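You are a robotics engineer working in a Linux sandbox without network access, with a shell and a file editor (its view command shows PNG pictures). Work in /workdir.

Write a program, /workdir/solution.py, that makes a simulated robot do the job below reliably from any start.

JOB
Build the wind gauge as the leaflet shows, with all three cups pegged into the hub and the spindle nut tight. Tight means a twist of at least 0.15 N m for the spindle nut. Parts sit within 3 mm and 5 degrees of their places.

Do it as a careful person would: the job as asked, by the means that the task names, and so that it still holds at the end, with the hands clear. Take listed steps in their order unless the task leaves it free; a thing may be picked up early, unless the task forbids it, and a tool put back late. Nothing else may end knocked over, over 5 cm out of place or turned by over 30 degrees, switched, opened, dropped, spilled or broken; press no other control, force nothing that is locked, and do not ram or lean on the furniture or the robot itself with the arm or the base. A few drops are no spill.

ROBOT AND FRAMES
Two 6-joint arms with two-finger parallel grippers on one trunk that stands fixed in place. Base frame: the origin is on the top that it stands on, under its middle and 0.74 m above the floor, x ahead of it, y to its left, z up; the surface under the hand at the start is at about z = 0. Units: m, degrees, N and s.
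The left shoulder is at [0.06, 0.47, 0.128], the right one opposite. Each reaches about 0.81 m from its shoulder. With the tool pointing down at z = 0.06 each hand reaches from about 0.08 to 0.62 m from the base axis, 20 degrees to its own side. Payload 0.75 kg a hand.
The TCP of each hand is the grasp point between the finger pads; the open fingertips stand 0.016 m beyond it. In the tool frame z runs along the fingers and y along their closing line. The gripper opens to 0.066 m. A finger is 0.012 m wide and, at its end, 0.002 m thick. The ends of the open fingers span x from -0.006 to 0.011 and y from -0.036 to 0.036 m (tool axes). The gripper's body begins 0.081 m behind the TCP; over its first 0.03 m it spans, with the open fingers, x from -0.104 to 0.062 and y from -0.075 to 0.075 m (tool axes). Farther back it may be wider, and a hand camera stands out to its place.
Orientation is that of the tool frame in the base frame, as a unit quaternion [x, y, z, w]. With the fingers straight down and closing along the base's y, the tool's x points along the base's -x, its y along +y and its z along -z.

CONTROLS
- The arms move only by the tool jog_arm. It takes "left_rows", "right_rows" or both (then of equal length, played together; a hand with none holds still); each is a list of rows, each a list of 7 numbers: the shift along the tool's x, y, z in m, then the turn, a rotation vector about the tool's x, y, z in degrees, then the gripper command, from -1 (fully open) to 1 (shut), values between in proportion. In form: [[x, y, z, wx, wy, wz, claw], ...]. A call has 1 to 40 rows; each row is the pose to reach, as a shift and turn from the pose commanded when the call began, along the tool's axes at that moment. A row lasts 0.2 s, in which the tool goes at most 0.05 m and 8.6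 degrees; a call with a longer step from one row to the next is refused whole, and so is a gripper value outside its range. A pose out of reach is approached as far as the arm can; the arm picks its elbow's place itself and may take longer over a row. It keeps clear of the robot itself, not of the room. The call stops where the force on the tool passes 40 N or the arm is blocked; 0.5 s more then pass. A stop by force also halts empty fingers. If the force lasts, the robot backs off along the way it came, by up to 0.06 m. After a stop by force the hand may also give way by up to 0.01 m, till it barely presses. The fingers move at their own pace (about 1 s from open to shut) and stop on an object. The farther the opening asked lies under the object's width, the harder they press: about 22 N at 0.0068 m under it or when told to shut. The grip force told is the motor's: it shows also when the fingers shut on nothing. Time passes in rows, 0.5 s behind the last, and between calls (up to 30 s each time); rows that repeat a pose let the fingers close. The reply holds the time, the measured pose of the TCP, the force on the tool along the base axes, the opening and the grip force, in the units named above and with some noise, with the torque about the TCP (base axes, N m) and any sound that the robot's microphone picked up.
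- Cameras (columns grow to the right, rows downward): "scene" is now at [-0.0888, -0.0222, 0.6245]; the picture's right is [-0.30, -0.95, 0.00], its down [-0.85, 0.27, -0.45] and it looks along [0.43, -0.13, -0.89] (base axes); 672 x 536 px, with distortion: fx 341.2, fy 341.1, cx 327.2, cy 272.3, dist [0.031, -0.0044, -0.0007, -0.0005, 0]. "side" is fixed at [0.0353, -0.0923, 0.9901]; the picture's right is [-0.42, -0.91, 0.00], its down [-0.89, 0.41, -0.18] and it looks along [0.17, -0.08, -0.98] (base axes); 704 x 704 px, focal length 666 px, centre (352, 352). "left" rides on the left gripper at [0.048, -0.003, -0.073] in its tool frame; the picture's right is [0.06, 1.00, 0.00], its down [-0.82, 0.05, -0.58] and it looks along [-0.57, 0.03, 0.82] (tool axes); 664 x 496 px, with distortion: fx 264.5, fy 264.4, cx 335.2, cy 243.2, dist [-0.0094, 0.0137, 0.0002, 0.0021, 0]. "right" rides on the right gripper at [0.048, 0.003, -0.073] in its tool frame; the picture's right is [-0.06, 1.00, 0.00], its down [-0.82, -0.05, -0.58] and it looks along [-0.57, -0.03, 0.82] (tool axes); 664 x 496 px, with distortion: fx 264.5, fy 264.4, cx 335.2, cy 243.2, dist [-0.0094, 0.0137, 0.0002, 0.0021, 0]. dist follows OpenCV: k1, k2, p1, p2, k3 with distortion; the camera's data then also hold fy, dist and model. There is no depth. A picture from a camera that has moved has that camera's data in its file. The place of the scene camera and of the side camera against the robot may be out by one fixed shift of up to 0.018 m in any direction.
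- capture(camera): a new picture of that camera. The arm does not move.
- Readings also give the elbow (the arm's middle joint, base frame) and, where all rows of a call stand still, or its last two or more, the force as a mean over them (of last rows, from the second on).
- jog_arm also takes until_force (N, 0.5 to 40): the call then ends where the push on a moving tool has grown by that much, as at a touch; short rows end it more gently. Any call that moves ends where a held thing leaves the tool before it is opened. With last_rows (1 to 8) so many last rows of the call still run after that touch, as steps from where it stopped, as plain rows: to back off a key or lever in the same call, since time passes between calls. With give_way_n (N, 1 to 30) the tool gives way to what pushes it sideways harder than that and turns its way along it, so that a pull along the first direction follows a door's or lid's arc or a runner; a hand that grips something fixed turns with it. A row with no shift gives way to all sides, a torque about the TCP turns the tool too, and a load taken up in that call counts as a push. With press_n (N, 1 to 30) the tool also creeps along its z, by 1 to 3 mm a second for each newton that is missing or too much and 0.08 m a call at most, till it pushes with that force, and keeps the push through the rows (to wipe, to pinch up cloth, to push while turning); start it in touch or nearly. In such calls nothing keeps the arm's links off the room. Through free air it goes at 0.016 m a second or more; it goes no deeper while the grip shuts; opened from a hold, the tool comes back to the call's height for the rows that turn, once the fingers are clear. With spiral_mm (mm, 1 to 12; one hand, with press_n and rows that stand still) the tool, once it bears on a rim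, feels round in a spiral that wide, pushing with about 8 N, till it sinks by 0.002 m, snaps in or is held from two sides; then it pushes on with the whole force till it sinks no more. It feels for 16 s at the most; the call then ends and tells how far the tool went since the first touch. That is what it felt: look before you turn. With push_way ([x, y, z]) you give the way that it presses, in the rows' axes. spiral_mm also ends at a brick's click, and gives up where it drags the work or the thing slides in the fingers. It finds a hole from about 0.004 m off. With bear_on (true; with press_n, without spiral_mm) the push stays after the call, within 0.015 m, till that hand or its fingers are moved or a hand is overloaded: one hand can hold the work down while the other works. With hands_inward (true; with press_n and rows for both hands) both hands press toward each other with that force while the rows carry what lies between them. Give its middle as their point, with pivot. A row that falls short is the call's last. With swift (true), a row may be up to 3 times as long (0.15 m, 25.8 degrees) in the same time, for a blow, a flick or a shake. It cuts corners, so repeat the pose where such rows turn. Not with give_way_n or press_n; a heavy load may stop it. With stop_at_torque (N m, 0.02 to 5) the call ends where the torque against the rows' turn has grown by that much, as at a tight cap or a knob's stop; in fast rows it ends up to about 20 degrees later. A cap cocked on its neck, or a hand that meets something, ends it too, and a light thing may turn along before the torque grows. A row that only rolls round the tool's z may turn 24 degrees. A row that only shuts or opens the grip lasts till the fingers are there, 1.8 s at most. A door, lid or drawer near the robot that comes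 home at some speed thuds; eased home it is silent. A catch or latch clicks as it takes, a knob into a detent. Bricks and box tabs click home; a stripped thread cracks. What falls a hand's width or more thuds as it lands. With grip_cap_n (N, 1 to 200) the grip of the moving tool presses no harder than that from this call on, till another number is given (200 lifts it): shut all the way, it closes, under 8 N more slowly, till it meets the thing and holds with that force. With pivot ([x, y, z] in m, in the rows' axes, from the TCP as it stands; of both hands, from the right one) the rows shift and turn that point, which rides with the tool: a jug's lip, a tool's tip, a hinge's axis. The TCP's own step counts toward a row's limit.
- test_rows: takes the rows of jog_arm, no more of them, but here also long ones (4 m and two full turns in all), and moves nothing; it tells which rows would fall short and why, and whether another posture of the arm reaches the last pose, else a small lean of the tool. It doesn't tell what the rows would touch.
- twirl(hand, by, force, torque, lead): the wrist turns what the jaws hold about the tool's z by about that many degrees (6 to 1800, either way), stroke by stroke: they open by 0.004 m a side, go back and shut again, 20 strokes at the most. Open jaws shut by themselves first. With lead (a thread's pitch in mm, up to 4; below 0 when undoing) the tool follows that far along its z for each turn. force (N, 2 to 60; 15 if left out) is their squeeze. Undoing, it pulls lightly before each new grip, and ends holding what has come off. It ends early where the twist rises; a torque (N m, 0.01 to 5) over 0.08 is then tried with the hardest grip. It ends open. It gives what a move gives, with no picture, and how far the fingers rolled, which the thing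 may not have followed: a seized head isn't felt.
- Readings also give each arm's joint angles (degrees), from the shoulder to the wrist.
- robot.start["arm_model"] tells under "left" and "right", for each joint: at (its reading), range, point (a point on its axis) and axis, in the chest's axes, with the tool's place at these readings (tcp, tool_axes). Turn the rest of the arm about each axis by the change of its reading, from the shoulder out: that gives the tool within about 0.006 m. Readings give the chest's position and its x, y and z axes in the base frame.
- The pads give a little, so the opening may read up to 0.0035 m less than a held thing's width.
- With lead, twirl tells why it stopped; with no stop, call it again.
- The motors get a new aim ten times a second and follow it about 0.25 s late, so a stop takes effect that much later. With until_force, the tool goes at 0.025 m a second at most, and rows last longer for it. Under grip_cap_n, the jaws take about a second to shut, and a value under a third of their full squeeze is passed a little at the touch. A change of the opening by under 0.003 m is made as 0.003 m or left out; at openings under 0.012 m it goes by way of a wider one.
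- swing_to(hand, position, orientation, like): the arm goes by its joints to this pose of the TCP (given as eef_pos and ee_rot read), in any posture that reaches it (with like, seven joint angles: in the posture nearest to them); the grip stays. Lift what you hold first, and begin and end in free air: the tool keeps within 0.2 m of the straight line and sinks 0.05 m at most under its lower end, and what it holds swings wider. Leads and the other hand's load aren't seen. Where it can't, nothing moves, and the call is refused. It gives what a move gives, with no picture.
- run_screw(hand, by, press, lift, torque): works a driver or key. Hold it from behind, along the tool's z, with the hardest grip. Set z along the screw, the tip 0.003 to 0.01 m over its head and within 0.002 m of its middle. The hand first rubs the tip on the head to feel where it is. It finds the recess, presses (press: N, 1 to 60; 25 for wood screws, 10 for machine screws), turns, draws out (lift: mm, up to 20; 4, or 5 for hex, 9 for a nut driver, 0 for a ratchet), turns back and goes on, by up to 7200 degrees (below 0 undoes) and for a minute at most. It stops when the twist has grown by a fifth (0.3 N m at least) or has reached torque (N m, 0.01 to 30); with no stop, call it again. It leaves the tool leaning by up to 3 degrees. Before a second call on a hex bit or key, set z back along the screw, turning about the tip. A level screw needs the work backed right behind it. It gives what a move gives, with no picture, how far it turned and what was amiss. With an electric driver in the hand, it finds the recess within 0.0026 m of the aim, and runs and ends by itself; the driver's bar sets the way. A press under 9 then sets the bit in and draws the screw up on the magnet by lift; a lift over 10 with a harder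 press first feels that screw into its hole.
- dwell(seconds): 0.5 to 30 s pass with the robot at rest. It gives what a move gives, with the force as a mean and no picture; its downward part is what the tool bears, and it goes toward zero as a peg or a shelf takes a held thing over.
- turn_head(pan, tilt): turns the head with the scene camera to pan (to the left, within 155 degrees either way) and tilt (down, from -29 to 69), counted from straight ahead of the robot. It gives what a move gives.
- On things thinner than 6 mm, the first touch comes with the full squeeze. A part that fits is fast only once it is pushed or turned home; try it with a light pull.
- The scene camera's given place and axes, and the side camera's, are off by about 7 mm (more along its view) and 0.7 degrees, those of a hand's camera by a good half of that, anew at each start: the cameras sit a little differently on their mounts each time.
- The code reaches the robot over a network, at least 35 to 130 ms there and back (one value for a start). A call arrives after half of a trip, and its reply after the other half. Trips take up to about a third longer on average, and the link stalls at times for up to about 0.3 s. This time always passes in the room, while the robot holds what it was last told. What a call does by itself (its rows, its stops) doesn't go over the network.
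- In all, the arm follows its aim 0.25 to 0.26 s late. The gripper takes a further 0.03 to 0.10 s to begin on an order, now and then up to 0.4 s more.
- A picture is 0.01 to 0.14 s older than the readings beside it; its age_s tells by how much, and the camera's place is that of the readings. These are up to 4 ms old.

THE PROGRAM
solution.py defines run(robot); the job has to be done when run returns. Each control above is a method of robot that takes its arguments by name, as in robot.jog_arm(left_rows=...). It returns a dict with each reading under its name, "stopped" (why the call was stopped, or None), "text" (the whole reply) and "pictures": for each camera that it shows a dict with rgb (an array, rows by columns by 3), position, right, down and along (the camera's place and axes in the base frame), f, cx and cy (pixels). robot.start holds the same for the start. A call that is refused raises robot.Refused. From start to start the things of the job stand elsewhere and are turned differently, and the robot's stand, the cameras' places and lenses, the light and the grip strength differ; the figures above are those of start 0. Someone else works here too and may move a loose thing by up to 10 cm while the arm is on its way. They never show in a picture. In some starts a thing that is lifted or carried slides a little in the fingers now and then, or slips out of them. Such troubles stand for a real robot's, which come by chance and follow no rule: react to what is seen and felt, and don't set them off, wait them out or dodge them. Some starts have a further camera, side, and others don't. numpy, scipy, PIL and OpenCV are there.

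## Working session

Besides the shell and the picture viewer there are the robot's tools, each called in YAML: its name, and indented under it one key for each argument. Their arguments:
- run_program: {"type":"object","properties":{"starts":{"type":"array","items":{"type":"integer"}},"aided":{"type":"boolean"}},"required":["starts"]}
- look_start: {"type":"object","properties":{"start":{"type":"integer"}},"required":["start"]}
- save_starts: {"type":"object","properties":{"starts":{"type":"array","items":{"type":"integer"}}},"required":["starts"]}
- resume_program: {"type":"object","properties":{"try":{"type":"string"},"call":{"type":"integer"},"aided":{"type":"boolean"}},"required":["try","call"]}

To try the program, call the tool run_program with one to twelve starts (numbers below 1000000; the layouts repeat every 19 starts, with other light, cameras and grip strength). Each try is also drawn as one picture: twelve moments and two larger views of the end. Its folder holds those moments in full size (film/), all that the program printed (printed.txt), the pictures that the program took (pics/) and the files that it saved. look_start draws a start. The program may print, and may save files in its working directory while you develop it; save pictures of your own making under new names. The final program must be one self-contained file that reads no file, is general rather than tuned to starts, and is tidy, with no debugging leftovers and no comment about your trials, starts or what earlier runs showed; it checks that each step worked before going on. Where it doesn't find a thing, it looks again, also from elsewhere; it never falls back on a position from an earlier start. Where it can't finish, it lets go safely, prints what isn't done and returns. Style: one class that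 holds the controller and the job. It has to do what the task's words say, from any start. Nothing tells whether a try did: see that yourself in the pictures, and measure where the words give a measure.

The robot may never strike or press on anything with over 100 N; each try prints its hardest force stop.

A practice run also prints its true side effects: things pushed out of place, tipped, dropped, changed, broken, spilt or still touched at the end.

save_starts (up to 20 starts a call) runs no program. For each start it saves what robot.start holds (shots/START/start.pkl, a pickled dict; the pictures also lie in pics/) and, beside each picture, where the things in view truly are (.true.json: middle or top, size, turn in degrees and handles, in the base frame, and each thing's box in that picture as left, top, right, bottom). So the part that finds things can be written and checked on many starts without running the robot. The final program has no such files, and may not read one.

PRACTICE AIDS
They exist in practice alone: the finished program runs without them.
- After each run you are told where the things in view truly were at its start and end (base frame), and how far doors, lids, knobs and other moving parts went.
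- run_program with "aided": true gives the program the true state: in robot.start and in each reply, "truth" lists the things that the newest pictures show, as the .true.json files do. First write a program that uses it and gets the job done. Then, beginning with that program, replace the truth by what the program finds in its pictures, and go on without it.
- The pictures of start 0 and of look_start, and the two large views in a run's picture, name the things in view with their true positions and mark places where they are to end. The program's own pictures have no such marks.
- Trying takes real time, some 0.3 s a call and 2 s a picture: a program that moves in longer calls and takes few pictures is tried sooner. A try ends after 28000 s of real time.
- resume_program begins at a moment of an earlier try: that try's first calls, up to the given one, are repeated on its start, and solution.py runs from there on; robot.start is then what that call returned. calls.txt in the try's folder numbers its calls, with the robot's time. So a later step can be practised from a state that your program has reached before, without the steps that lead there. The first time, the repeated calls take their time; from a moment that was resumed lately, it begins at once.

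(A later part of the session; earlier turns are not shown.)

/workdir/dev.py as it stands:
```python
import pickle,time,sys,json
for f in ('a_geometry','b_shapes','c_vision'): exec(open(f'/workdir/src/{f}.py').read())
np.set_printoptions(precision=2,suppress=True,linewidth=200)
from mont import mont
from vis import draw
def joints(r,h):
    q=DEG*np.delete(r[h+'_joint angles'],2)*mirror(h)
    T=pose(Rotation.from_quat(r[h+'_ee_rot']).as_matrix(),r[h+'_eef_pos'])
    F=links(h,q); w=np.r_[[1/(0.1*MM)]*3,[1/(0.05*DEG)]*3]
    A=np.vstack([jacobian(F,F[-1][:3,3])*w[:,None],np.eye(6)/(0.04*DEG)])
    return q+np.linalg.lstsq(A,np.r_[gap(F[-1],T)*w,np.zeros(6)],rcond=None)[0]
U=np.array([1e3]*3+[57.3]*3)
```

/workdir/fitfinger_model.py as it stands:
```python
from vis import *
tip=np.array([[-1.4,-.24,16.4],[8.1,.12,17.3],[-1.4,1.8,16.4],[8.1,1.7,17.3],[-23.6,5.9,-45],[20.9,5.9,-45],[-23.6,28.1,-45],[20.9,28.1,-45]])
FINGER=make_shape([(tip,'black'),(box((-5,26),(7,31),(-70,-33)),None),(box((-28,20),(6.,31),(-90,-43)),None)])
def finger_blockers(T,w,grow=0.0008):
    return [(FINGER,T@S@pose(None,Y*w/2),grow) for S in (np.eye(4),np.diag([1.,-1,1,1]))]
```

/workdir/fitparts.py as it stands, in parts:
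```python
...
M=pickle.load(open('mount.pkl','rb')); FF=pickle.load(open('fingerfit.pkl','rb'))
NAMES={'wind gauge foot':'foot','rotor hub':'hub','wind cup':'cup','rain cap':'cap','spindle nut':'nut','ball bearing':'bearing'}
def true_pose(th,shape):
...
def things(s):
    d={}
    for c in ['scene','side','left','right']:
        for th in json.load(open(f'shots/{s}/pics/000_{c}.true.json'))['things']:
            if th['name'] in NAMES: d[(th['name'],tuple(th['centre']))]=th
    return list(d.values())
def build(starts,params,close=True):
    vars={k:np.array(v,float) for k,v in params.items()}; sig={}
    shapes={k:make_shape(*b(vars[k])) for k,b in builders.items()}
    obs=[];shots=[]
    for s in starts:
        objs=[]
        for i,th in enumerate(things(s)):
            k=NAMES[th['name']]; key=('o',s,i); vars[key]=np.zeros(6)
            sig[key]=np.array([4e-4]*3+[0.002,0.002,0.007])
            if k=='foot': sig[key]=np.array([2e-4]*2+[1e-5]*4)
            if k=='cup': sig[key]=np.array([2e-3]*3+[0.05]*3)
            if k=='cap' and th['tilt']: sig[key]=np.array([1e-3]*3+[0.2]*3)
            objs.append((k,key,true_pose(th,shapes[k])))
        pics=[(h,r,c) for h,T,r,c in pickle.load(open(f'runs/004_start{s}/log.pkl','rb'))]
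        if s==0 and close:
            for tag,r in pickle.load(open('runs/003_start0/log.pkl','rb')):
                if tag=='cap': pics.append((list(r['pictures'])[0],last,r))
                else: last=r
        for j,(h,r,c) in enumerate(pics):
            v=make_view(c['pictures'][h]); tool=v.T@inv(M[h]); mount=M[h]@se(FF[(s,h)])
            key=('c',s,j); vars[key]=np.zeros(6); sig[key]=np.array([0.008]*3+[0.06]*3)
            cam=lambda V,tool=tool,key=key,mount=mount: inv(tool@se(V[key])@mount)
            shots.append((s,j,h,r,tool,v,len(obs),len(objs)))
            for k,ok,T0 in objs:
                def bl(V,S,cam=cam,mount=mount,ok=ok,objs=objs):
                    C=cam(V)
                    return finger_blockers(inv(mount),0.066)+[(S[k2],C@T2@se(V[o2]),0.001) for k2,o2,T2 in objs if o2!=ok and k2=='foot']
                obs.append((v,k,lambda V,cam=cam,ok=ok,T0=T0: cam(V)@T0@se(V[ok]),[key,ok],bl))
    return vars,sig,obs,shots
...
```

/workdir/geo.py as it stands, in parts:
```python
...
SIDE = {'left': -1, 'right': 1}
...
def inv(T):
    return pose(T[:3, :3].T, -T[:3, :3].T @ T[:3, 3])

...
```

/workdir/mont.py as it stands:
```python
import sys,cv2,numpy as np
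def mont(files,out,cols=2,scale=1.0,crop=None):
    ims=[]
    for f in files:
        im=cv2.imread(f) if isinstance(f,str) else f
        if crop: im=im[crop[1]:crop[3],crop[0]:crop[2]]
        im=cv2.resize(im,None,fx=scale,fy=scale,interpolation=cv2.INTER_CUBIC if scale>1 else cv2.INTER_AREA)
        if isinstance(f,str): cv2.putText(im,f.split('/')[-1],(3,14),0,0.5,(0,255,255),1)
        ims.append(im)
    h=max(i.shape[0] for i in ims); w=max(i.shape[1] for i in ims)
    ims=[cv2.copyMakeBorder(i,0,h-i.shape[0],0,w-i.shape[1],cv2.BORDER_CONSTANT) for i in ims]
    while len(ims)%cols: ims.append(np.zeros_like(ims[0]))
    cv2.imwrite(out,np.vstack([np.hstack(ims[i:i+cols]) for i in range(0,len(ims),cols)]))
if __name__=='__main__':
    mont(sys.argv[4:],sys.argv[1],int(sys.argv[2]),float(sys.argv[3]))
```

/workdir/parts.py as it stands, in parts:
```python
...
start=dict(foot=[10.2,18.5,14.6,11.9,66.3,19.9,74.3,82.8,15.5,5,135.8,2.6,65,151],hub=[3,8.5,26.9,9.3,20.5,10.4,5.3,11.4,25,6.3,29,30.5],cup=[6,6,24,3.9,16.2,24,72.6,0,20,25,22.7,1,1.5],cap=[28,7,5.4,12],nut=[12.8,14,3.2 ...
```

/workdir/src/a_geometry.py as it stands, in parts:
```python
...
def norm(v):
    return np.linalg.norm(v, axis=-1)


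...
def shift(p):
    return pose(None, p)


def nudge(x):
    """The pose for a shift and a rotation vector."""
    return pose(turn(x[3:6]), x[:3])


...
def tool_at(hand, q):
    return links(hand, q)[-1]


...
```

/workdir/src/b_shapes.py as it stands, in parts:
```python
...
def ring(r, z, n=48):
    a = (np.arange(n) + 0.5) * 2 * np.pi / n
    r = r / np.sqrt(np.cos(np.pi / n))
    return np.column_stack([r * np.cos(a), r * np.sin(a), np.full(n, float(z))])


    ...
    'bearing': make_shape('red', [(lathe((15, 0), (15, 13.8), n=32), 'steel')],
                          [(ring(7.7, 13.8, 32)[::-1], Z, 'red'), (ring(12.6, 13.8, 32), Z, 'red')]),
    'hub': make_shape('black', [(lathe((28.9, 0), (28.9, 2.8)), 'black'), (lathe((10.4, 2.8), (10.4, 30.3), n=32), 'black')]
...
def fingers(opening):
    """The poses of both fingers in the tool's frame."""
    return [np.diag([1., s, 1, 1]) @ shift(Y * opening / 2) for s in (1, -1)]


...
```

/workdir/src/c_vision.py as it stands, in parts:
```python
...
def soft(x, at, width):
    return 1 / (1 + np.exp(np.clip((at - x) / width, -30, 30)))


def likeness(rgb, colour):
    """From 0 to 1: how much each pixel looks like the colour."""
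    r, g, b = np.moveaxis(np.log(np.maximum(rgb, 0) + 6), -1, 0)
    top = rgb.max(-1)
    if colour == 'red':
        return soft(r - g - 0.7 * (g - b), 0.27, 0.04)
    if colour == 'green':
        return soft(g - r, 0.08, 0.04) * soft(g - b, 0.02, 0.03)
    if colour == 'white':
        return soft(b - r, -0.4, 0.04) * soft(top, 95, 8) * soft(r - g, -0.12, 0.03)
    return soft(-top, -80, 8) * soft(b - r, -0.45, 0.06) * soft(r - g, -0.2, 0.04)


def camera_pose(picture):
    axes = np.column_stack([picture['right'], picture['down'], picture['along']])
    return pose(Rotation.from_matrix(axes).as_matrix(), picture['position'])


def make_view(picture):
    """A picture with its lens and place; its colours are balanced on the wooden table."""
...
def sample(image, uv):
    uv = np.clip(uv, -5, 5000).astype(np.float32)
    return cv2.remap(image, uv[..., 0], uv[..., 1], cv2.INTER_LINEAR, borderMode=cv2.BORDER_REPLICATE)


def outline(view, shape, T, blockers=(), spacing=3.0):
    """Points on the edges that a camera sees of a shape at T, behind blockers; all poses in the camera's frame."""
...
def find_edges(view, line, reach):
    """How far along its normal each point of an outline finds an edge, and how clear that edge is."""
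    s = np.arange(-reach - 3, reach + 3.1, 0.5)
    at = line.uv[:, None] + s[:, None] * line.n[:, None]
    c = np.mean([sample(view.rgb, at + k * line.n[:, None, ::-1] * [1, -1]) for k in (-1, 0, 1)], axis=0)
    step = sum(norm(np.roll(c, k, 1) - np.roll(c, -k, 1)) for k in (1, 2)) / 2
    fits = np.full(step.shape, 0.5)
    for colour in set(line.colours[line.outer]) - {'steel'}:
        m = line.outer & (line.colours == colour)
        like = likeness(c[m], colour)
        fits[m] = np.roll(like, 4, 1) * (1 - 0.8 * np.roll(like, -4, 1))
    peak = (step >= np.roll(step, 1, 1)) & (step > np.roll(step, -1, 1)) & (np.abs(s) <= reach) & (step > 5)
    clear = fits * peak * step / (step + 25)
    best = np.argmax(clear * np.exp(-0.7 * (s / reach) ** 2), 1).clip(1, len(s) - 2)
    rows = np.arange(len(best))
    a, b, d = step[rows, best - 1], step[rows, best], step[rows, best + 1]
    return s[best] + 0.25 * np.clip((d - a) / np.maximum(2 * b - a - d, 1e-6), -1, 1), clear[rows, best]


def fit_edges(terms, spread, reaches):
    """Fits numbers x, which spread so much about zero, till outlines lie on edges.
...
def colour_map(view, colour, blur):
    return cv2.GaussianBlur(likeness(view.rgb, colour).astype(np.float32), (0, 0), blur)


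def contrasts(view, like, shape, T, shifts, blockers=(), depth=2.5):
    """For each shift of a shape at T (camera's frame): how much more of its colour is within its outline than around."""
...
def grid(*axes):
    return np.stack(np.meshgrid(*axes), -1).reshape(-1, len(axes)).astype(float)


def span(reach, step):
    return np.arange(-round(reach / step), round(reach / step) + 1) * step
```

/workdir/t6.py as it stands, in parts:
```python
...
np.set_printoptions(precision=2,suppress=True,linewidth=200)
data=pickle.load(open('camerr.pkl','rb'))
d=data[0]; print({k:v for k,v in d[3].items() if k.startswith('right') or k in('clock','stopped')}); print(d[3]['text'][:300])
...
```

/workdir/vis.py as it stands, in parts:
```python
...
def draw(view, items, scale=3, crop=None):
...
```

View /workdir/v/a.png

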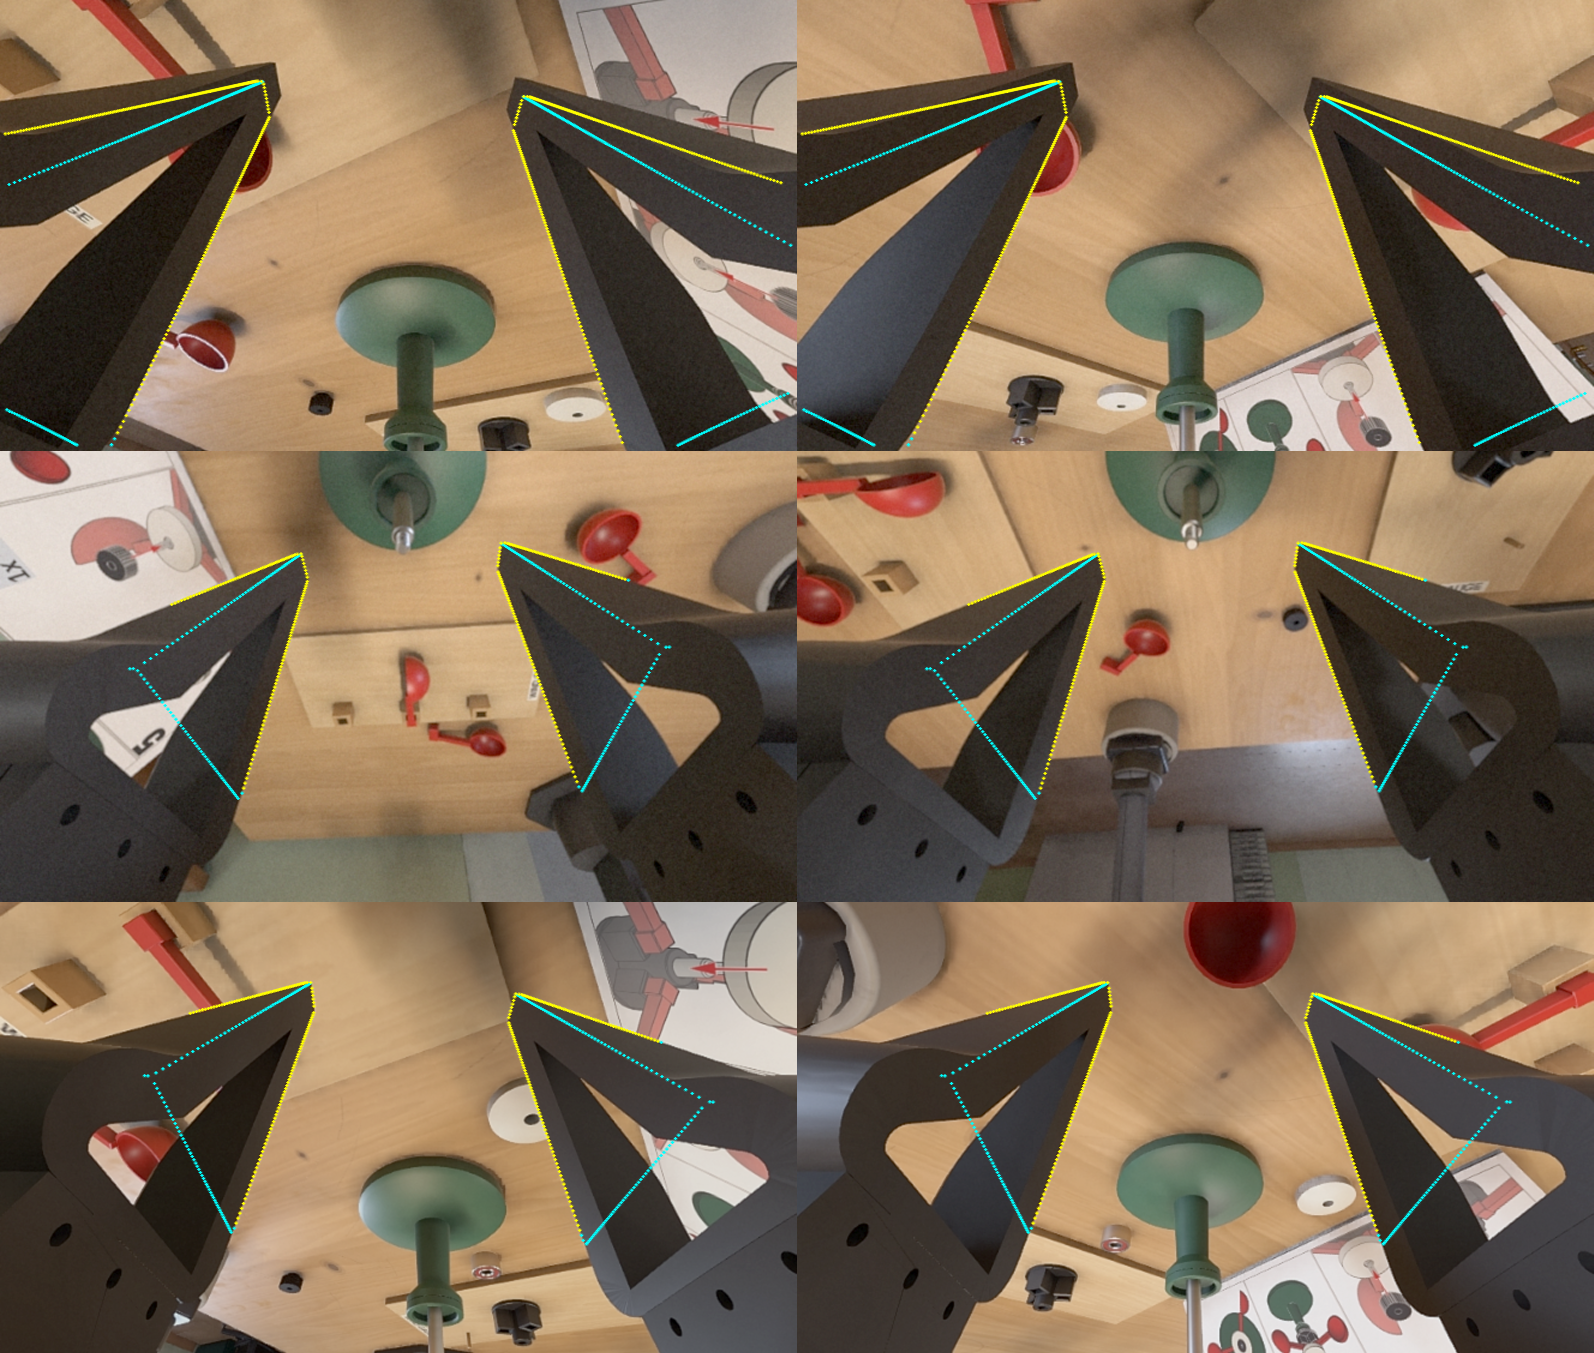

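```bash
cd /workdir && cat > t10.py <<'E'
from dev import *
FF=pickle.load(open('fingerfit.pkl','rb')); M=pickle.load(open('mount.pkl','rb'))
for s in range(0,19,2):
    st=pickle.load(open(f'shots/{s}/start.pkl','rb'))
    for h in SIDE:
        v=make_view(st['pictures'][h]); m=M[h]@nudge(FF[(s,h)])@shift([0,0,0])
        L=[outline(v,FINGER,inv(m)@F@shift(Z*0.0007)) for F in fingers(0.066)]
        ins=np.vstack([sample(v.rgb,(l.uv-4*l.n)[l.outer][None])[0] for l in L]); out=np.vstack([sample(v.rgb,(l.uv+4*l.n)[l.outer][None])[0] for l in L])
        t=ins.max(1); lg=np.log(ins+6)
        print(s,h,int(v.K[0,0]),'in top',np.percentile(t,[10,50,90]).round(),'b-r',np.percentile(lg[:,2]-lg[:,0],[10,50,90]),'out top',np.percentile(out.max(1),[5,50]).round())
E
python3 t10.py
```

```text
0 left 264 in top [35. 40. 55.] b-r [-0.41 -0.28 -0.2 ] out top [ 68. 166.]
0 right 264 in top [26. 37. 56.] b-r [-0.38 -0.33 -0.23] out top [ 61. 169.]
2 left 264 in top [28. 44. 61.] b-r [-0.29 -0.23 -0.1 ] out top [ 84. 145.]
2 right 264 in top [37. 50. 71.] b-r [-0.35 -0.31 -0.27] out top [ 99. 173.]
4 left 264 in top [20. 40. 60.] b-r [-0.5  -0.36 -0.19] out top [ 53. 111.]
4 right 264 in top [33. 40. 48.] b-r [-0.38 -0.29 -0.22] out top [ 77. 169.]
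6 left 264 in top [33. 53. 65.] b-r [-0.42 -0.18 -0.1 ] out top [ 77. 167.]
6 right 264 in top [32. 39. 52.] b-r [-0.33 -0.22 -0.14] out top [107. 172.]
8 left 264 in top [31. 39. 49.] b-r [-0.59 -0.46 -0.3 ] out top [ 47. 164.]
8 right 264 in top [ 30.  49. 102.] b-r [-0.55 -0.44 -0.28] out top [ 63. 149.]
10 left 264 in top [41. 48. 67.] b-r [-0.4  -0.23 -0.13] out top [ 82. 171.]
10 right 264 in top [43. 46. 68.] b-r [-0.29 -0.2  -0.16] out top [127. 169.]
12 left 264 in top [34. 48. 60.] b-r [-0.48 -0.35 -0.23] out top [ 83. 157.]
12 right 264 in top [39. 45. 64.] b-r [-0.39 -0.32 -0.29] out top [137. 169.]
14 left 264 in top [30. 43. 53.] b-r [-0.43 -0.32 -0.21] out top [ 64. 169.]
14 right 264 in top [31. 46. 56.] b-r [-0.36 -0.32 -0.23] out top [117. 173.]
16 left 264 in top [34. 45. 59.] b-r [-0.4  -0.18 -0.1 ] out top [ 83. 177.]
16 right 264 in top [37. 41. 59.] b-r [-0.29 -0.2  -0.13] out top [ 72. 173.]
18 left 264 in top [33. 46. 58.] b-r [-0.43 -0.36 -0.2 ] out top [ 72. 161.]
18 right 264 in top [33. 42. 59.] b-r [-0.4  -0.36 -0.28] out top [ 70. 157.]
```

```bash
cd /workdir && sed -i 's/return soft(-top, -80, 8) \* soft(b - r, -0.45, 0.06) \* soft(r - g, -0.2, 0.04)/return soft(-top, -82, 9) * soft(b - r, -0.64, 0.06) * soft(r - g, -0.16, 0.04)/' src/c_vision.py && cat > t8.py <<'E'
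from dev import *
from fitparts import things
FF=pickle.load(open('fingerfit.pkl','rb'))
ims=[]
for s in (0,4,5):
    st=pickle.load(open(f'shots/{s}/start.pkl','rb'))
    log=pickle.load(open(f'runs/004_start{s}/log.pkl','rb'))
    foot=np.r_[[t for t in things(s) if 'foot' in t['name']][0]['centre'][:2],0]
    S=[];mounts={}
    for h in SIDE:
        t0=time.time()
        given=inv(tool_at(h,joints(st,h)))@camera_pose(st['pictures'][h])
        L=[(joints(r,h),make_view(c['pictures'][h])) for hh,T,r,c in log if hh==h]
        shifts=grid(span(9,1.5),span(9,1.5),span(15,2.5))*MM
        sc=sum(contrasts(v,colour_map(v,'black',3),FINGER,inv(given)@F,shifts@given[:3,:3],depth=4) for _,v in L[:8:2] for F in fingers(0.066))
        m=shift(-shifts[np.argmax(sc)])@given
        x,sh=fit_edges([(v,FINGER,lambda x,F=F:inv(nudge(x)@m)@F,()) for _,v in L[:8:2] for F in fingers(0.066)],[4*MM]*3+[0.2*DEG]*3,[8,5,3,3,3])
        m=nudge(x)@m; mounts[h]=m
        print(s,h,'mount',gap(given,m)*U,'old',given[:3,:3]@FF[(s,h)][:3]*1e3,sh[:,0],sc.max()/8,round(time.time()-t0,1))
        for q,v in L:
            v.T=tool_at(h,q)@m; bl=[(FINGER,inv(m)@F) for F in fingers(0.066)]
            T=inv(v.T)@shift(foot+[0.008,-0.008,0])
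            shifts=grid(span(40,4),span(40,4),span(16,8))*MM
            sc=contrasts(v,colour_map(v,'green',3),SHAPES['foot'],T,shifts,bl,4)
            T=shift(shifts[np.argmax(sc)])@T@shift(0.03*Z)
            x,sh=fit_edges([(v,SHAPES['foot'],lambda x:T@nudge(x)@shift(-0.03*Z),bl)],[0.01]*3+[0.1,0.1,1e-4],[12,8,5,3,2,2])
            if sh[0,0]>0.7 and sh[0,1]>100: S.append((h,q,T@nudge(x),v,bl,sh[0]))
    def res(x):
        out=[]
        for h,q,C,*_ in S:
            k=x[2:14] if h=='left' else x[14:26]
            P=tool_at(h,q+DEG*k[:6])@nudge(np.r_[k[6:9]*MM,k[9:12]*DEG])@mounts[h]@C
            out.append(np.r_[(P[:3,3]-foot-0.03*Z)/MM-[*x[:2],0],P[:2,2]/DEG*3])
        return np.r_[np.ravel(out),x[:2]*0.01,x[2:]*np.tile([.2]*6+[.5]*3+[2]*3,2)]
    f=least_squares(res,np.zeros(26),loss='soft_l1')
    R=f.fun[:-26].reshape(-1,5)/[1,1,1,3,3]
    print('foot',f.x[:2],'\n L',f.x[2:14],'\n R',f.x[14:],'\n res',np.sqrt((R**2).mean(0)),len(S))
    for r,k in zip(R,S):
        if np.abs(r*[1,1,1,3,3]).max()>2.5:
            print('  ',k[0],r,k[5]); ims.append(draw(k[3],[outline(k[3],SHAPES['foot'],k[2]@shift(-0.03*Z),k[4])],400))
mont(ims[:12],'v/a.png',4)
E
python3 t8.py
```

```text
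0 left mount [ 3.17 -2.94 -5.12  0.02  0.09 -0.06] old [ 3.18 -2.52 -4.07] [1.   0.97 0.99 0.88 1.   0.92 1.   0.97] 0.7072836 0.5
0 right mount [ 2.8   0.51 -3.65  0.32 -0.02  0.17] old [ 1.78  1.62 -2.73] [1.   0.98 0.97 1.   0.99 0.96 1.   0.98] 0.73328465 0.5
foot [ 2.76 -3.89] 
 L [ 0.78  1.18 -1.5  -0.64  1.73  0.18  2.83 -0.91 -1.2   0.11 -0.68  0.  ] 
 R [-0.72  0.26  0.16 -0.4   0.73  0.54  0.06  0.07 -0.14  0.05  0.05  0.01] 
 res [1.46 3.78 1.32 0.32 0.65] 28
   left [ 0.73 -9.9  -4.47 -0.05 -0.66] [  0.86 145.  ]
   left [  1.07 -11.69  -0.91   0.23  -1.43] [  0.8 174. ]
   left [ -5.82 -11.13  -1.15  -0.36  -1.34] [  0.84 158.  ]
   left [-1.52  0.85  3.36 -0.67  0.52] [  0.92 170.  ]
   left [-0.8   2.67  1.94 -0.24  0.33] [  0.83 206.  ]
   left [-0.91  2.57  0.06 -0.25  0.38] [  0.8 218. ]
   left [ 3.64 -4.77 -0.1   1.07 -2.52] [  0.75 219.  ]
   left [-0.87  1.58  2.92 -0.29  0.32] [  0.88 137.  ]
4 left mount [-7.63  2.53  5.33  0.47  0.19 -0.14] old [-7.33  2.95  6.18] [0.78 0.65 0.98 0.34 0.6  0.4  0.73 0.43] 0.49543822 0.5
4 right mount [ 7.25 -0.22 -6.07  0.35 -0.08 -0.1 ] old [ 7.11  1.14 -5.44] [1.   0.81 0.89 0.83 0.59 0.88 1.   0.76] 0.6550769 0.5
foot [10.28 -7.23] 
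 L [ 0.01  2.47 -3.09  2.35  1.1   1.57  4.95 -0.95 -0.49  0.14 -0.52  0.02] 
 R [-1.4   0.39 -0.26 -0.73  0.03  0.68  1.13  0.2  -1.51  0.09 -0.2   0.01] 
 res [2.16 4.5  1.9  0.33 0.72] 27
   left [-0.48 -0.76  0.88  0.18 -1.96] [  0.78 149.  ]
   left [-4.3  -2.34 -0.85 -0.31 -1.31] [  0.76 142.  ]
   left [-4.52  2.77  3.37 -0.57  1.06] [  0.76 176.  ]
   left [ 0.92 -1.16 -1.96  0.67 -0.86] [  0.75 220.  ]
   left [-2.27  6.72 -2.02 -0.15  0.67] [  0.93 211.  ]
   left [ 0.46  3.34  1.15 -0.22  0.69] [  0.86 186.  ]
   left [ 1.53 -1.76 -2.64  0.82 -0.52] [  0.85 147.  ]
   right [ 2.37 14.61 -2.54  0.25  1.58] [  0.8 168. ]
   right [-6.15 14.9  -4.18 -0.6   1.44] [  0.78 172.  ]
   right [ 5.27  5.3  -6.1   0.07  0.2 ] [  0.8 135. ]
5 left mount [ 3.2  -3.35 -6.06  0.12  0.01  0.11] old [ 2.9  -3.13 -5.07] [0.8  0.64 0.99 0.53 0.82 0.67 0.54 0.54] 0.5939735 0.5
5 right mount [-1.56 -1.01  3.01  0.05  0.1  -0.04] old [-2.33 -1.73  3.67] [0.99 0.99 0.96 0.95 0.81 0.97 1.   0.99] 0.69835246 0.6
foot [ 6.52 -6.03] 
 L [ 0.    1.57 -2.63  2.17  2.77  2.05  4.41 -0.56  1.78  0.2  -0.7   0.02] 
 R [ 0.02  0.54 -0.24 -3.16  0.42  3.33  0.13 -0.21  0.3  -0.17  0.15  0.03] 
 res [1.64 3.   1.64 0.29 0.75] 32
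   left [-0.31 -5.11 -3.41  0.   -1.04] [  0.86 144.  ]
   left [ 1.36 -7.75 -1.38 -0.07 -1.34] [  0.76 173.  ]
   left [-3.62 -6.51 -0.42 -0.36 -1.41] [  0.8 157. ]
   left [ 5.83 -6.93  6.31  0.22 -2.64] [  0.73 110.  ]
   left [-3.38  5.78  1.45 -0.96  0.5 ] [  0.86 176.  ]
   left [ 1.12 -1.57 -4.43  0.14 -0.73] [  0.78 194.  ]
   left [-2.35  5.28 -2.03 -0.3   0.47] [  0.82 208.  ]
   left [ 0.19  1.07  1.07  0.17 -1.24] [  0.94 161.  ]
   left [ 0.13  3.54  0.12 -0.42  0.43] [  0.84 184.  ]
   left [-3.81  5.52  1.45 -0.42  0.39] [  0.83 136.  ]
```

View /workdir/v/a.png

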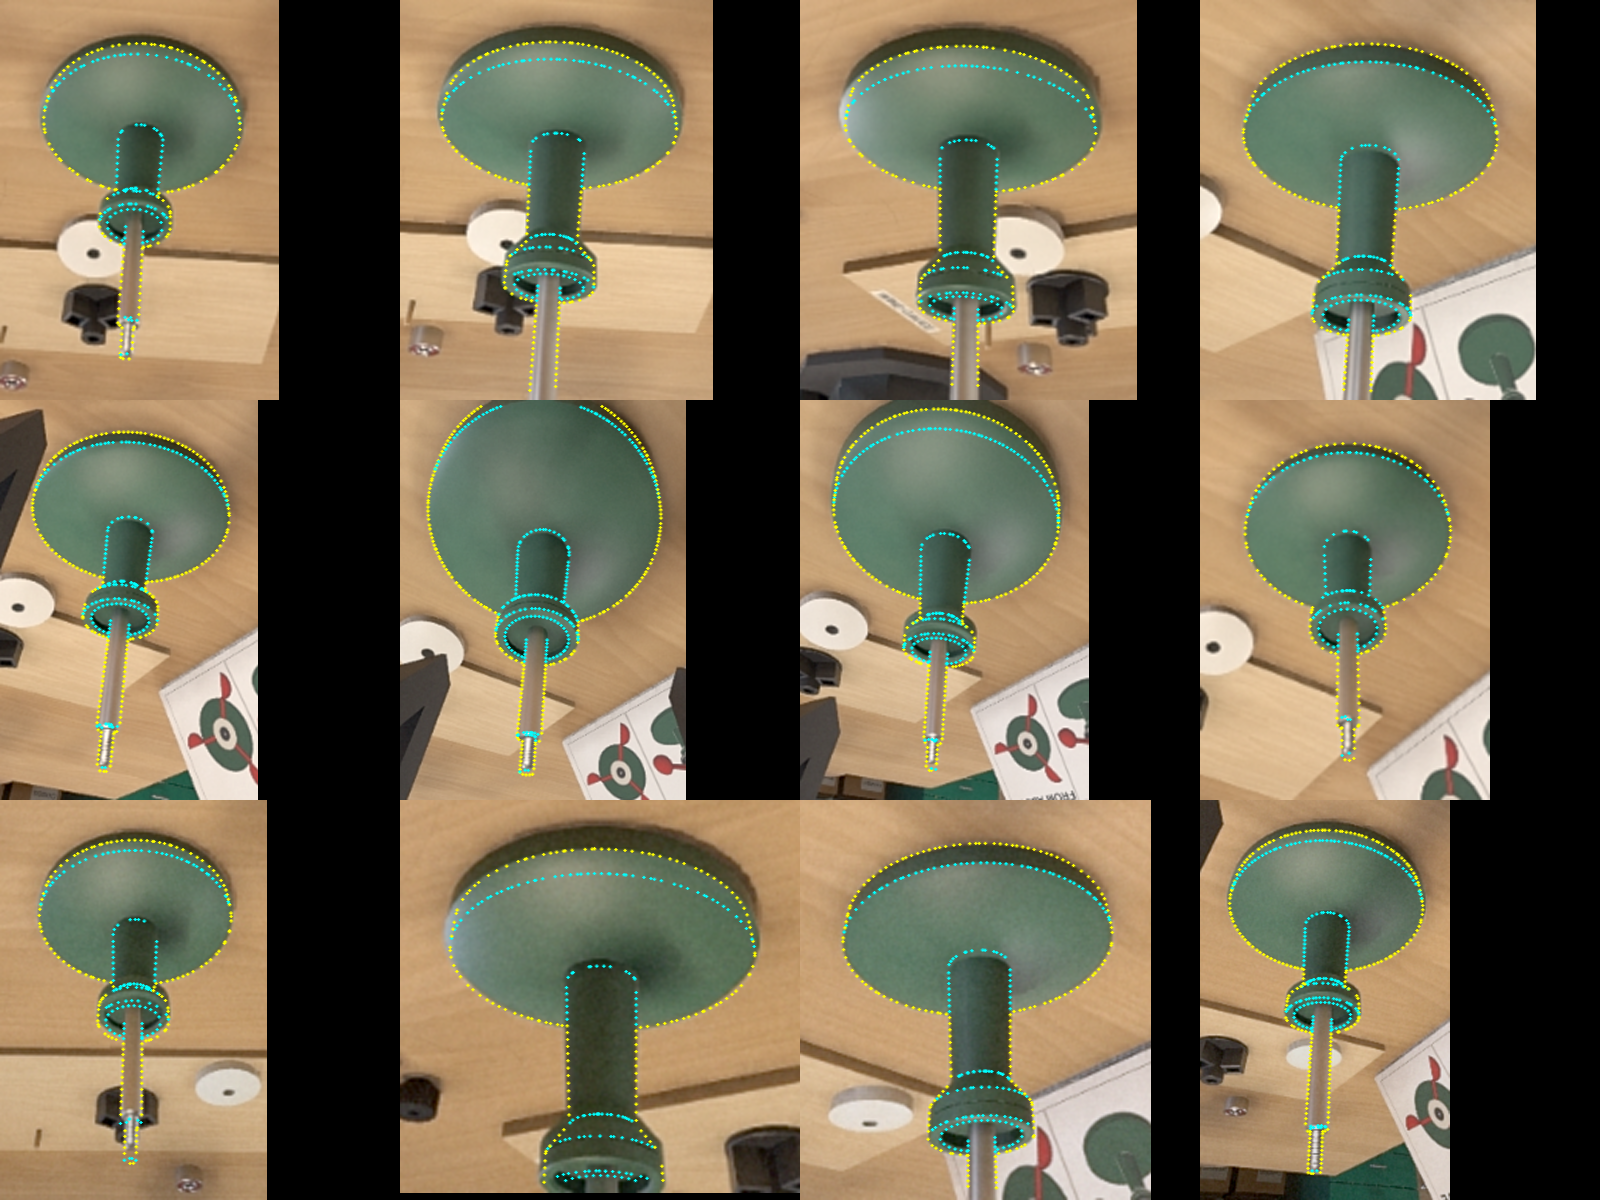

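```bash
cd /workdir && cat > t11.py <<'E'
from dev import *
from fitparts import things,NAMES,true_pose
data=pickle.load(open('camerr.pkl','rb')); V=pickle.load(open('p2.pkl','rb'))
FF=pickle.load(open('fingerfit.pkl','rb')); M=pickle.load(open('mount.pkl','rb'))
# colour samples inside the outline of each thing, using the adjusted camera poses
S={}
for s in (0,4,5):
    log=pickle.load(open(f'runs/004_start{s}/log.pkl','rb'))
    th=things(s)
    for d in data:
        if d[0]!=s or d[1]>=len(log) or d[6]<150 or d[7]<0.7: continue
        h,_,r,c=log[d[1]]; v=make_view(c['pictures'][h]); m=M[h]@nudge(FF[(s,h)]); v.T=d[5]@m
        bl=[(FINGER,inv(m)@F) for F in fingers(0.066)]
        for i,t in enumerate(th):
            k=NAMES[t['name']]; T=inv(v.T)@true_pose(t,SHAPES[k])@nudge(V[('o',s,i)])
            if not 0.05<T[2,3]<0.35: continue
            l=outline(v,SHAPES[k],T,bl+([] if k=='foot' else [(SHAPES['foot'],inv(v.T)@shift([*[t for t in th if 'foot' in t['name']][0]['centre'][:2],0]))]))
            for col in set(l.colours[l.outer]):
                mm=l.outer&(l.colours==col)
                S.setdefault((k,col),[]).append(sample(v.rgb,(l.uv-2.2*l.n)[mm][None])[0])
                if not(k=='bearing' and col=='red'): S.setdefault('out',[]).append(sample(v.rgb,(l.uv+2.2*l.n)[mm][None])[0])
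cols={'out':(0,200,255)}
ims=[]
for k,a in S.items():
    a=np.vstack(a); lg=np.log(a+6); im=np.full((400,800,3),255,np.uint8)
    for p,l in zip(a[::max(1,len(a)//3000)],lg[::max(1,len(a)//3000)]):
        c=tuple(int(x) for x in np.clip(p[::-1],0,255))
        cv2.circle(im,(int(130+(l[0]-l[1])*200),int(300-(l[1]-l[2])*300)),1,c,-1)
        cv2.circle(im,(int(530+(l[0]-l[1])*200),int(400-p.max()*1.5)),1,c,-1)
    for x in (0,0.29): cv2.line(im,(int(130+x*200),0),(int(130+x*200),400),(200,200,200)); cv2.line(im,(int(530+x*200),0),(int(530+x*200),400),(200,200,200))
    for y in (0,0.41): cv2.line(im,(0,int(300-y*300)),(400,int(300-y*300)),(200,200,200))
    for y in (80,168): cv2.line(im,(420,int(400-y*1.5)),(800,int(400-y*1.5)),(200,200,200))
    cv2.putText(im,str(k).replace('np.str_',''),(5,20),0,0.6,(0,0,0)); ims.append(im)
cv2.imwrite('v/a.png',np.vstack([np.hstack((ims+[ims[0]*0])[i:i+2]) for i in range(0,len(ims),2)])[::1])
E
python3 t11.py && python3 -c "
import cv2;a=cv2.imread('/workdir/v/a.png');cv2.imwrite('/workdir/v/a.png',cv2.resize(a,None,fx=.75,fy=.75,interpolation=cv2.INTER_AREA))"
```

```text
(no output)
```

View /workdir/v/a.png

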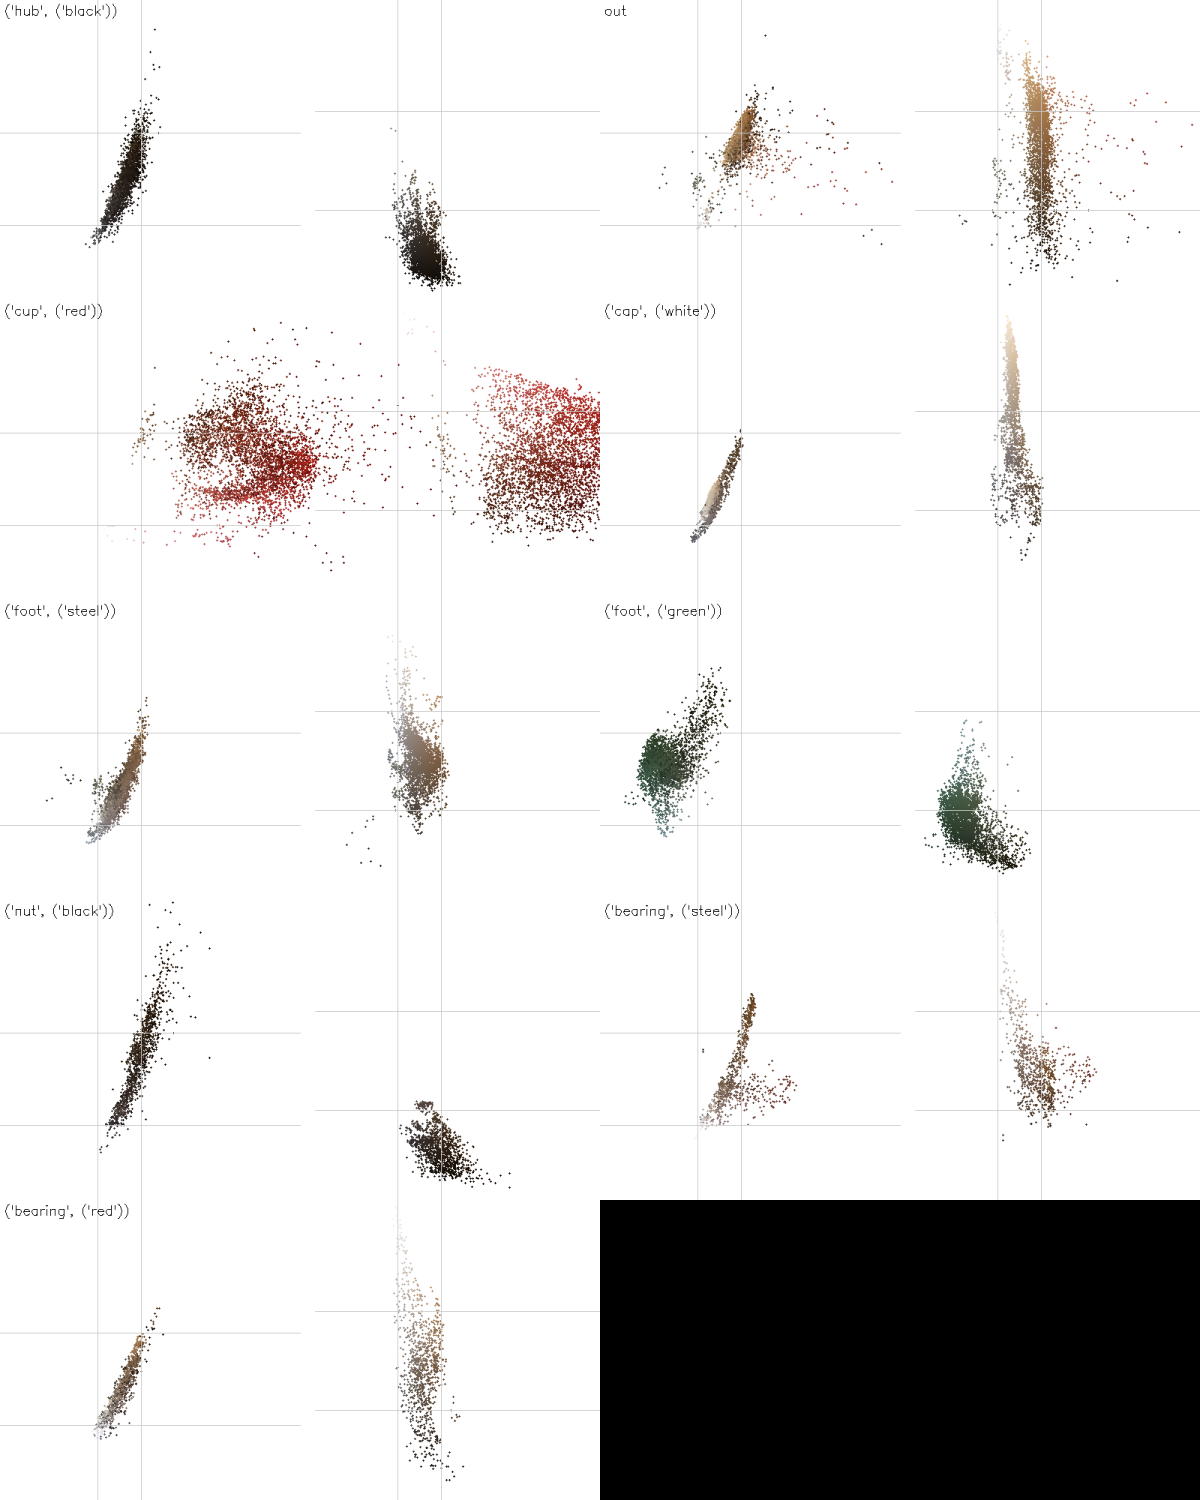

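```bash
cd /workdir && python3 - <<'E'
import re
s=open('src/c_vision.py').read()
a=s.index("    top = rgb.max(-1)"); b=s.index("def camera_pose")
s=s[:a]+'''    top, redness = rgb.max(-1), r - g - 0.55 * (g - b)
    if colour == 'red':
        return soft(redness, 0.3, 0.04)
    if colour == 'green':
        return soft(-redness, 0.09, 0.03)
    neutral = soft(redness, -0.15, 0.03) * soft(-redness, -0.3, 0.04)
    if colour == 'white':
        return neutral * soft(b - r, -0.44, 0.04) * soft(top, 85, 8)
    return neutral * soft(40 * np.clip(b - r, -0.8, 0) - top, -88, 8)


'''+s[b:]
s=s.replace("    step = sum(norm(np.roll(c, k, 1) - np.roll(c, -k, 1)) for k in (1, 2)) / 2\n","    root = 20 * np.sqrt(c + 4)\n    step = sum(norm(np.roll(root, k, 1) - np.roll(root, -k, 1)) for k in (1, 2)) / 2\n")
open('src/c_vision.py','w').write(s)
s=open('src/b_shapes.py').read()
s=s.replace("[(ring(7.7, 13.8, 32)[::-1], Z, 'red'), (ring(12.6, 13.8, 32), Z, 'red')]","[(ring(7.7, 13.8, 32), Z, 'red'), (ring(12.6, 13.8, 32)[::-1], Z, 'red')]")
open('src/b_shapes.py','w').write(s)
E
python3 t8.py
```

```text
0 left mount [ 3.11 -2.94 -4.89  0.01  0.1  -0.06] old [ 3.18 -2.52 -4.07] [1.   0.97 0.99 0.98 1.   1.   1.   0.98] 0.73869526 0.5
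0 right mount [ 2.76  0.52 -3.46  0.33 -0.02  0.17] old [ 1.78  1.62 -2.73] [1.   1.   0.97 1.   0.99 0.99 1.   0.99] 0.73333794 0.6
foot [-1.76 -0.51] 
 L [ 0.4   0.28 -0.25 -0.52  1.31  0.09  0.53 -0.14 -0.3   0.19  0.01  0.  ] 
 R [-0.11  0.31  0.05 -0.37  0.77  0.49  0.18  0.12 -0.45  0.07  0.05  0.  ] 
 res [0.37 0.51 0.35 0.21 0.28] 33
4 left mount [-7.66  2.62  5.52  0.53  0.21 -0.1 ] old [-7.33  2.95  6.18] [0.99 1.   1.   1.   1.   0.97 0.99 1.  ] 0.60698235 0.5
4 right mount [ 7.16 -0.15 -5.62  0.39 -0.08 -0.08] old [ 7.11  1.14 -5.44] [1.   0.98 0.97 1.   0.99 0.95 1.   0.98] 0.700342 0.5
foot [-2.11  1.23] 
 L [-0.84  0.5  -0.12  2.52  0.32  1.35  0.56 -0.48 -0.05 -0.    0.13  0.01] 
 R [ 0.62  0.16 -0.1  -0.92  0.09  0.62  0.57 -0.27 -1.18 -0.05  0.01  0.01] 
 res [0.47 0.56 0.41 0.19 0.33] 32
   left [ 0.01 -1.08 -0.11 -0.11  0.91] [  0.97 107.  ]
5 left mount [ 3.18 -3.26 -5.79  0.15  0.    0.16] old [ 2.9  -3.13 -5.07] [0.99 1.   0.99 1.   0.97 1.   1.   1.  ] 0.701578 0.4
5 right mount [-1.61 -1.    3.21  0.06  0.1  -0.03] old [-2.33 -1.73  3.67] [1.   1.   0.96 0.95 0.99 1.   1.   1.  ] 0.70470524 0.5
foot [-3.11 -0.84] 
 L [-0.86  0.58 -1.1   2.43  2.18  1.99  0.48 -0.01  0.1   0.41  0.07  0.02] 
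 R [ 1.34  0.49 -0.19 -3.16  0.39  3.32  0.28 -0.27  0.11 -0.19  0.13  0.03] 
 res [1.55 0.36 1.45 0.47 0.42] 33
   left [ 8.25 -0.58 -7.83 -1.9  -0.82] [  0.76 107.  ]
   left [-0.59 -0.42  0.52 -1.15 -0.71] [  0.99 161.  ]
   right [ 0.22  0.87  0.45 -0.   -0.84] [  0.97 116.  ]
   right [-0.88 -0.12  0.44 -1.    0.85] [  0.8 161. ]
```

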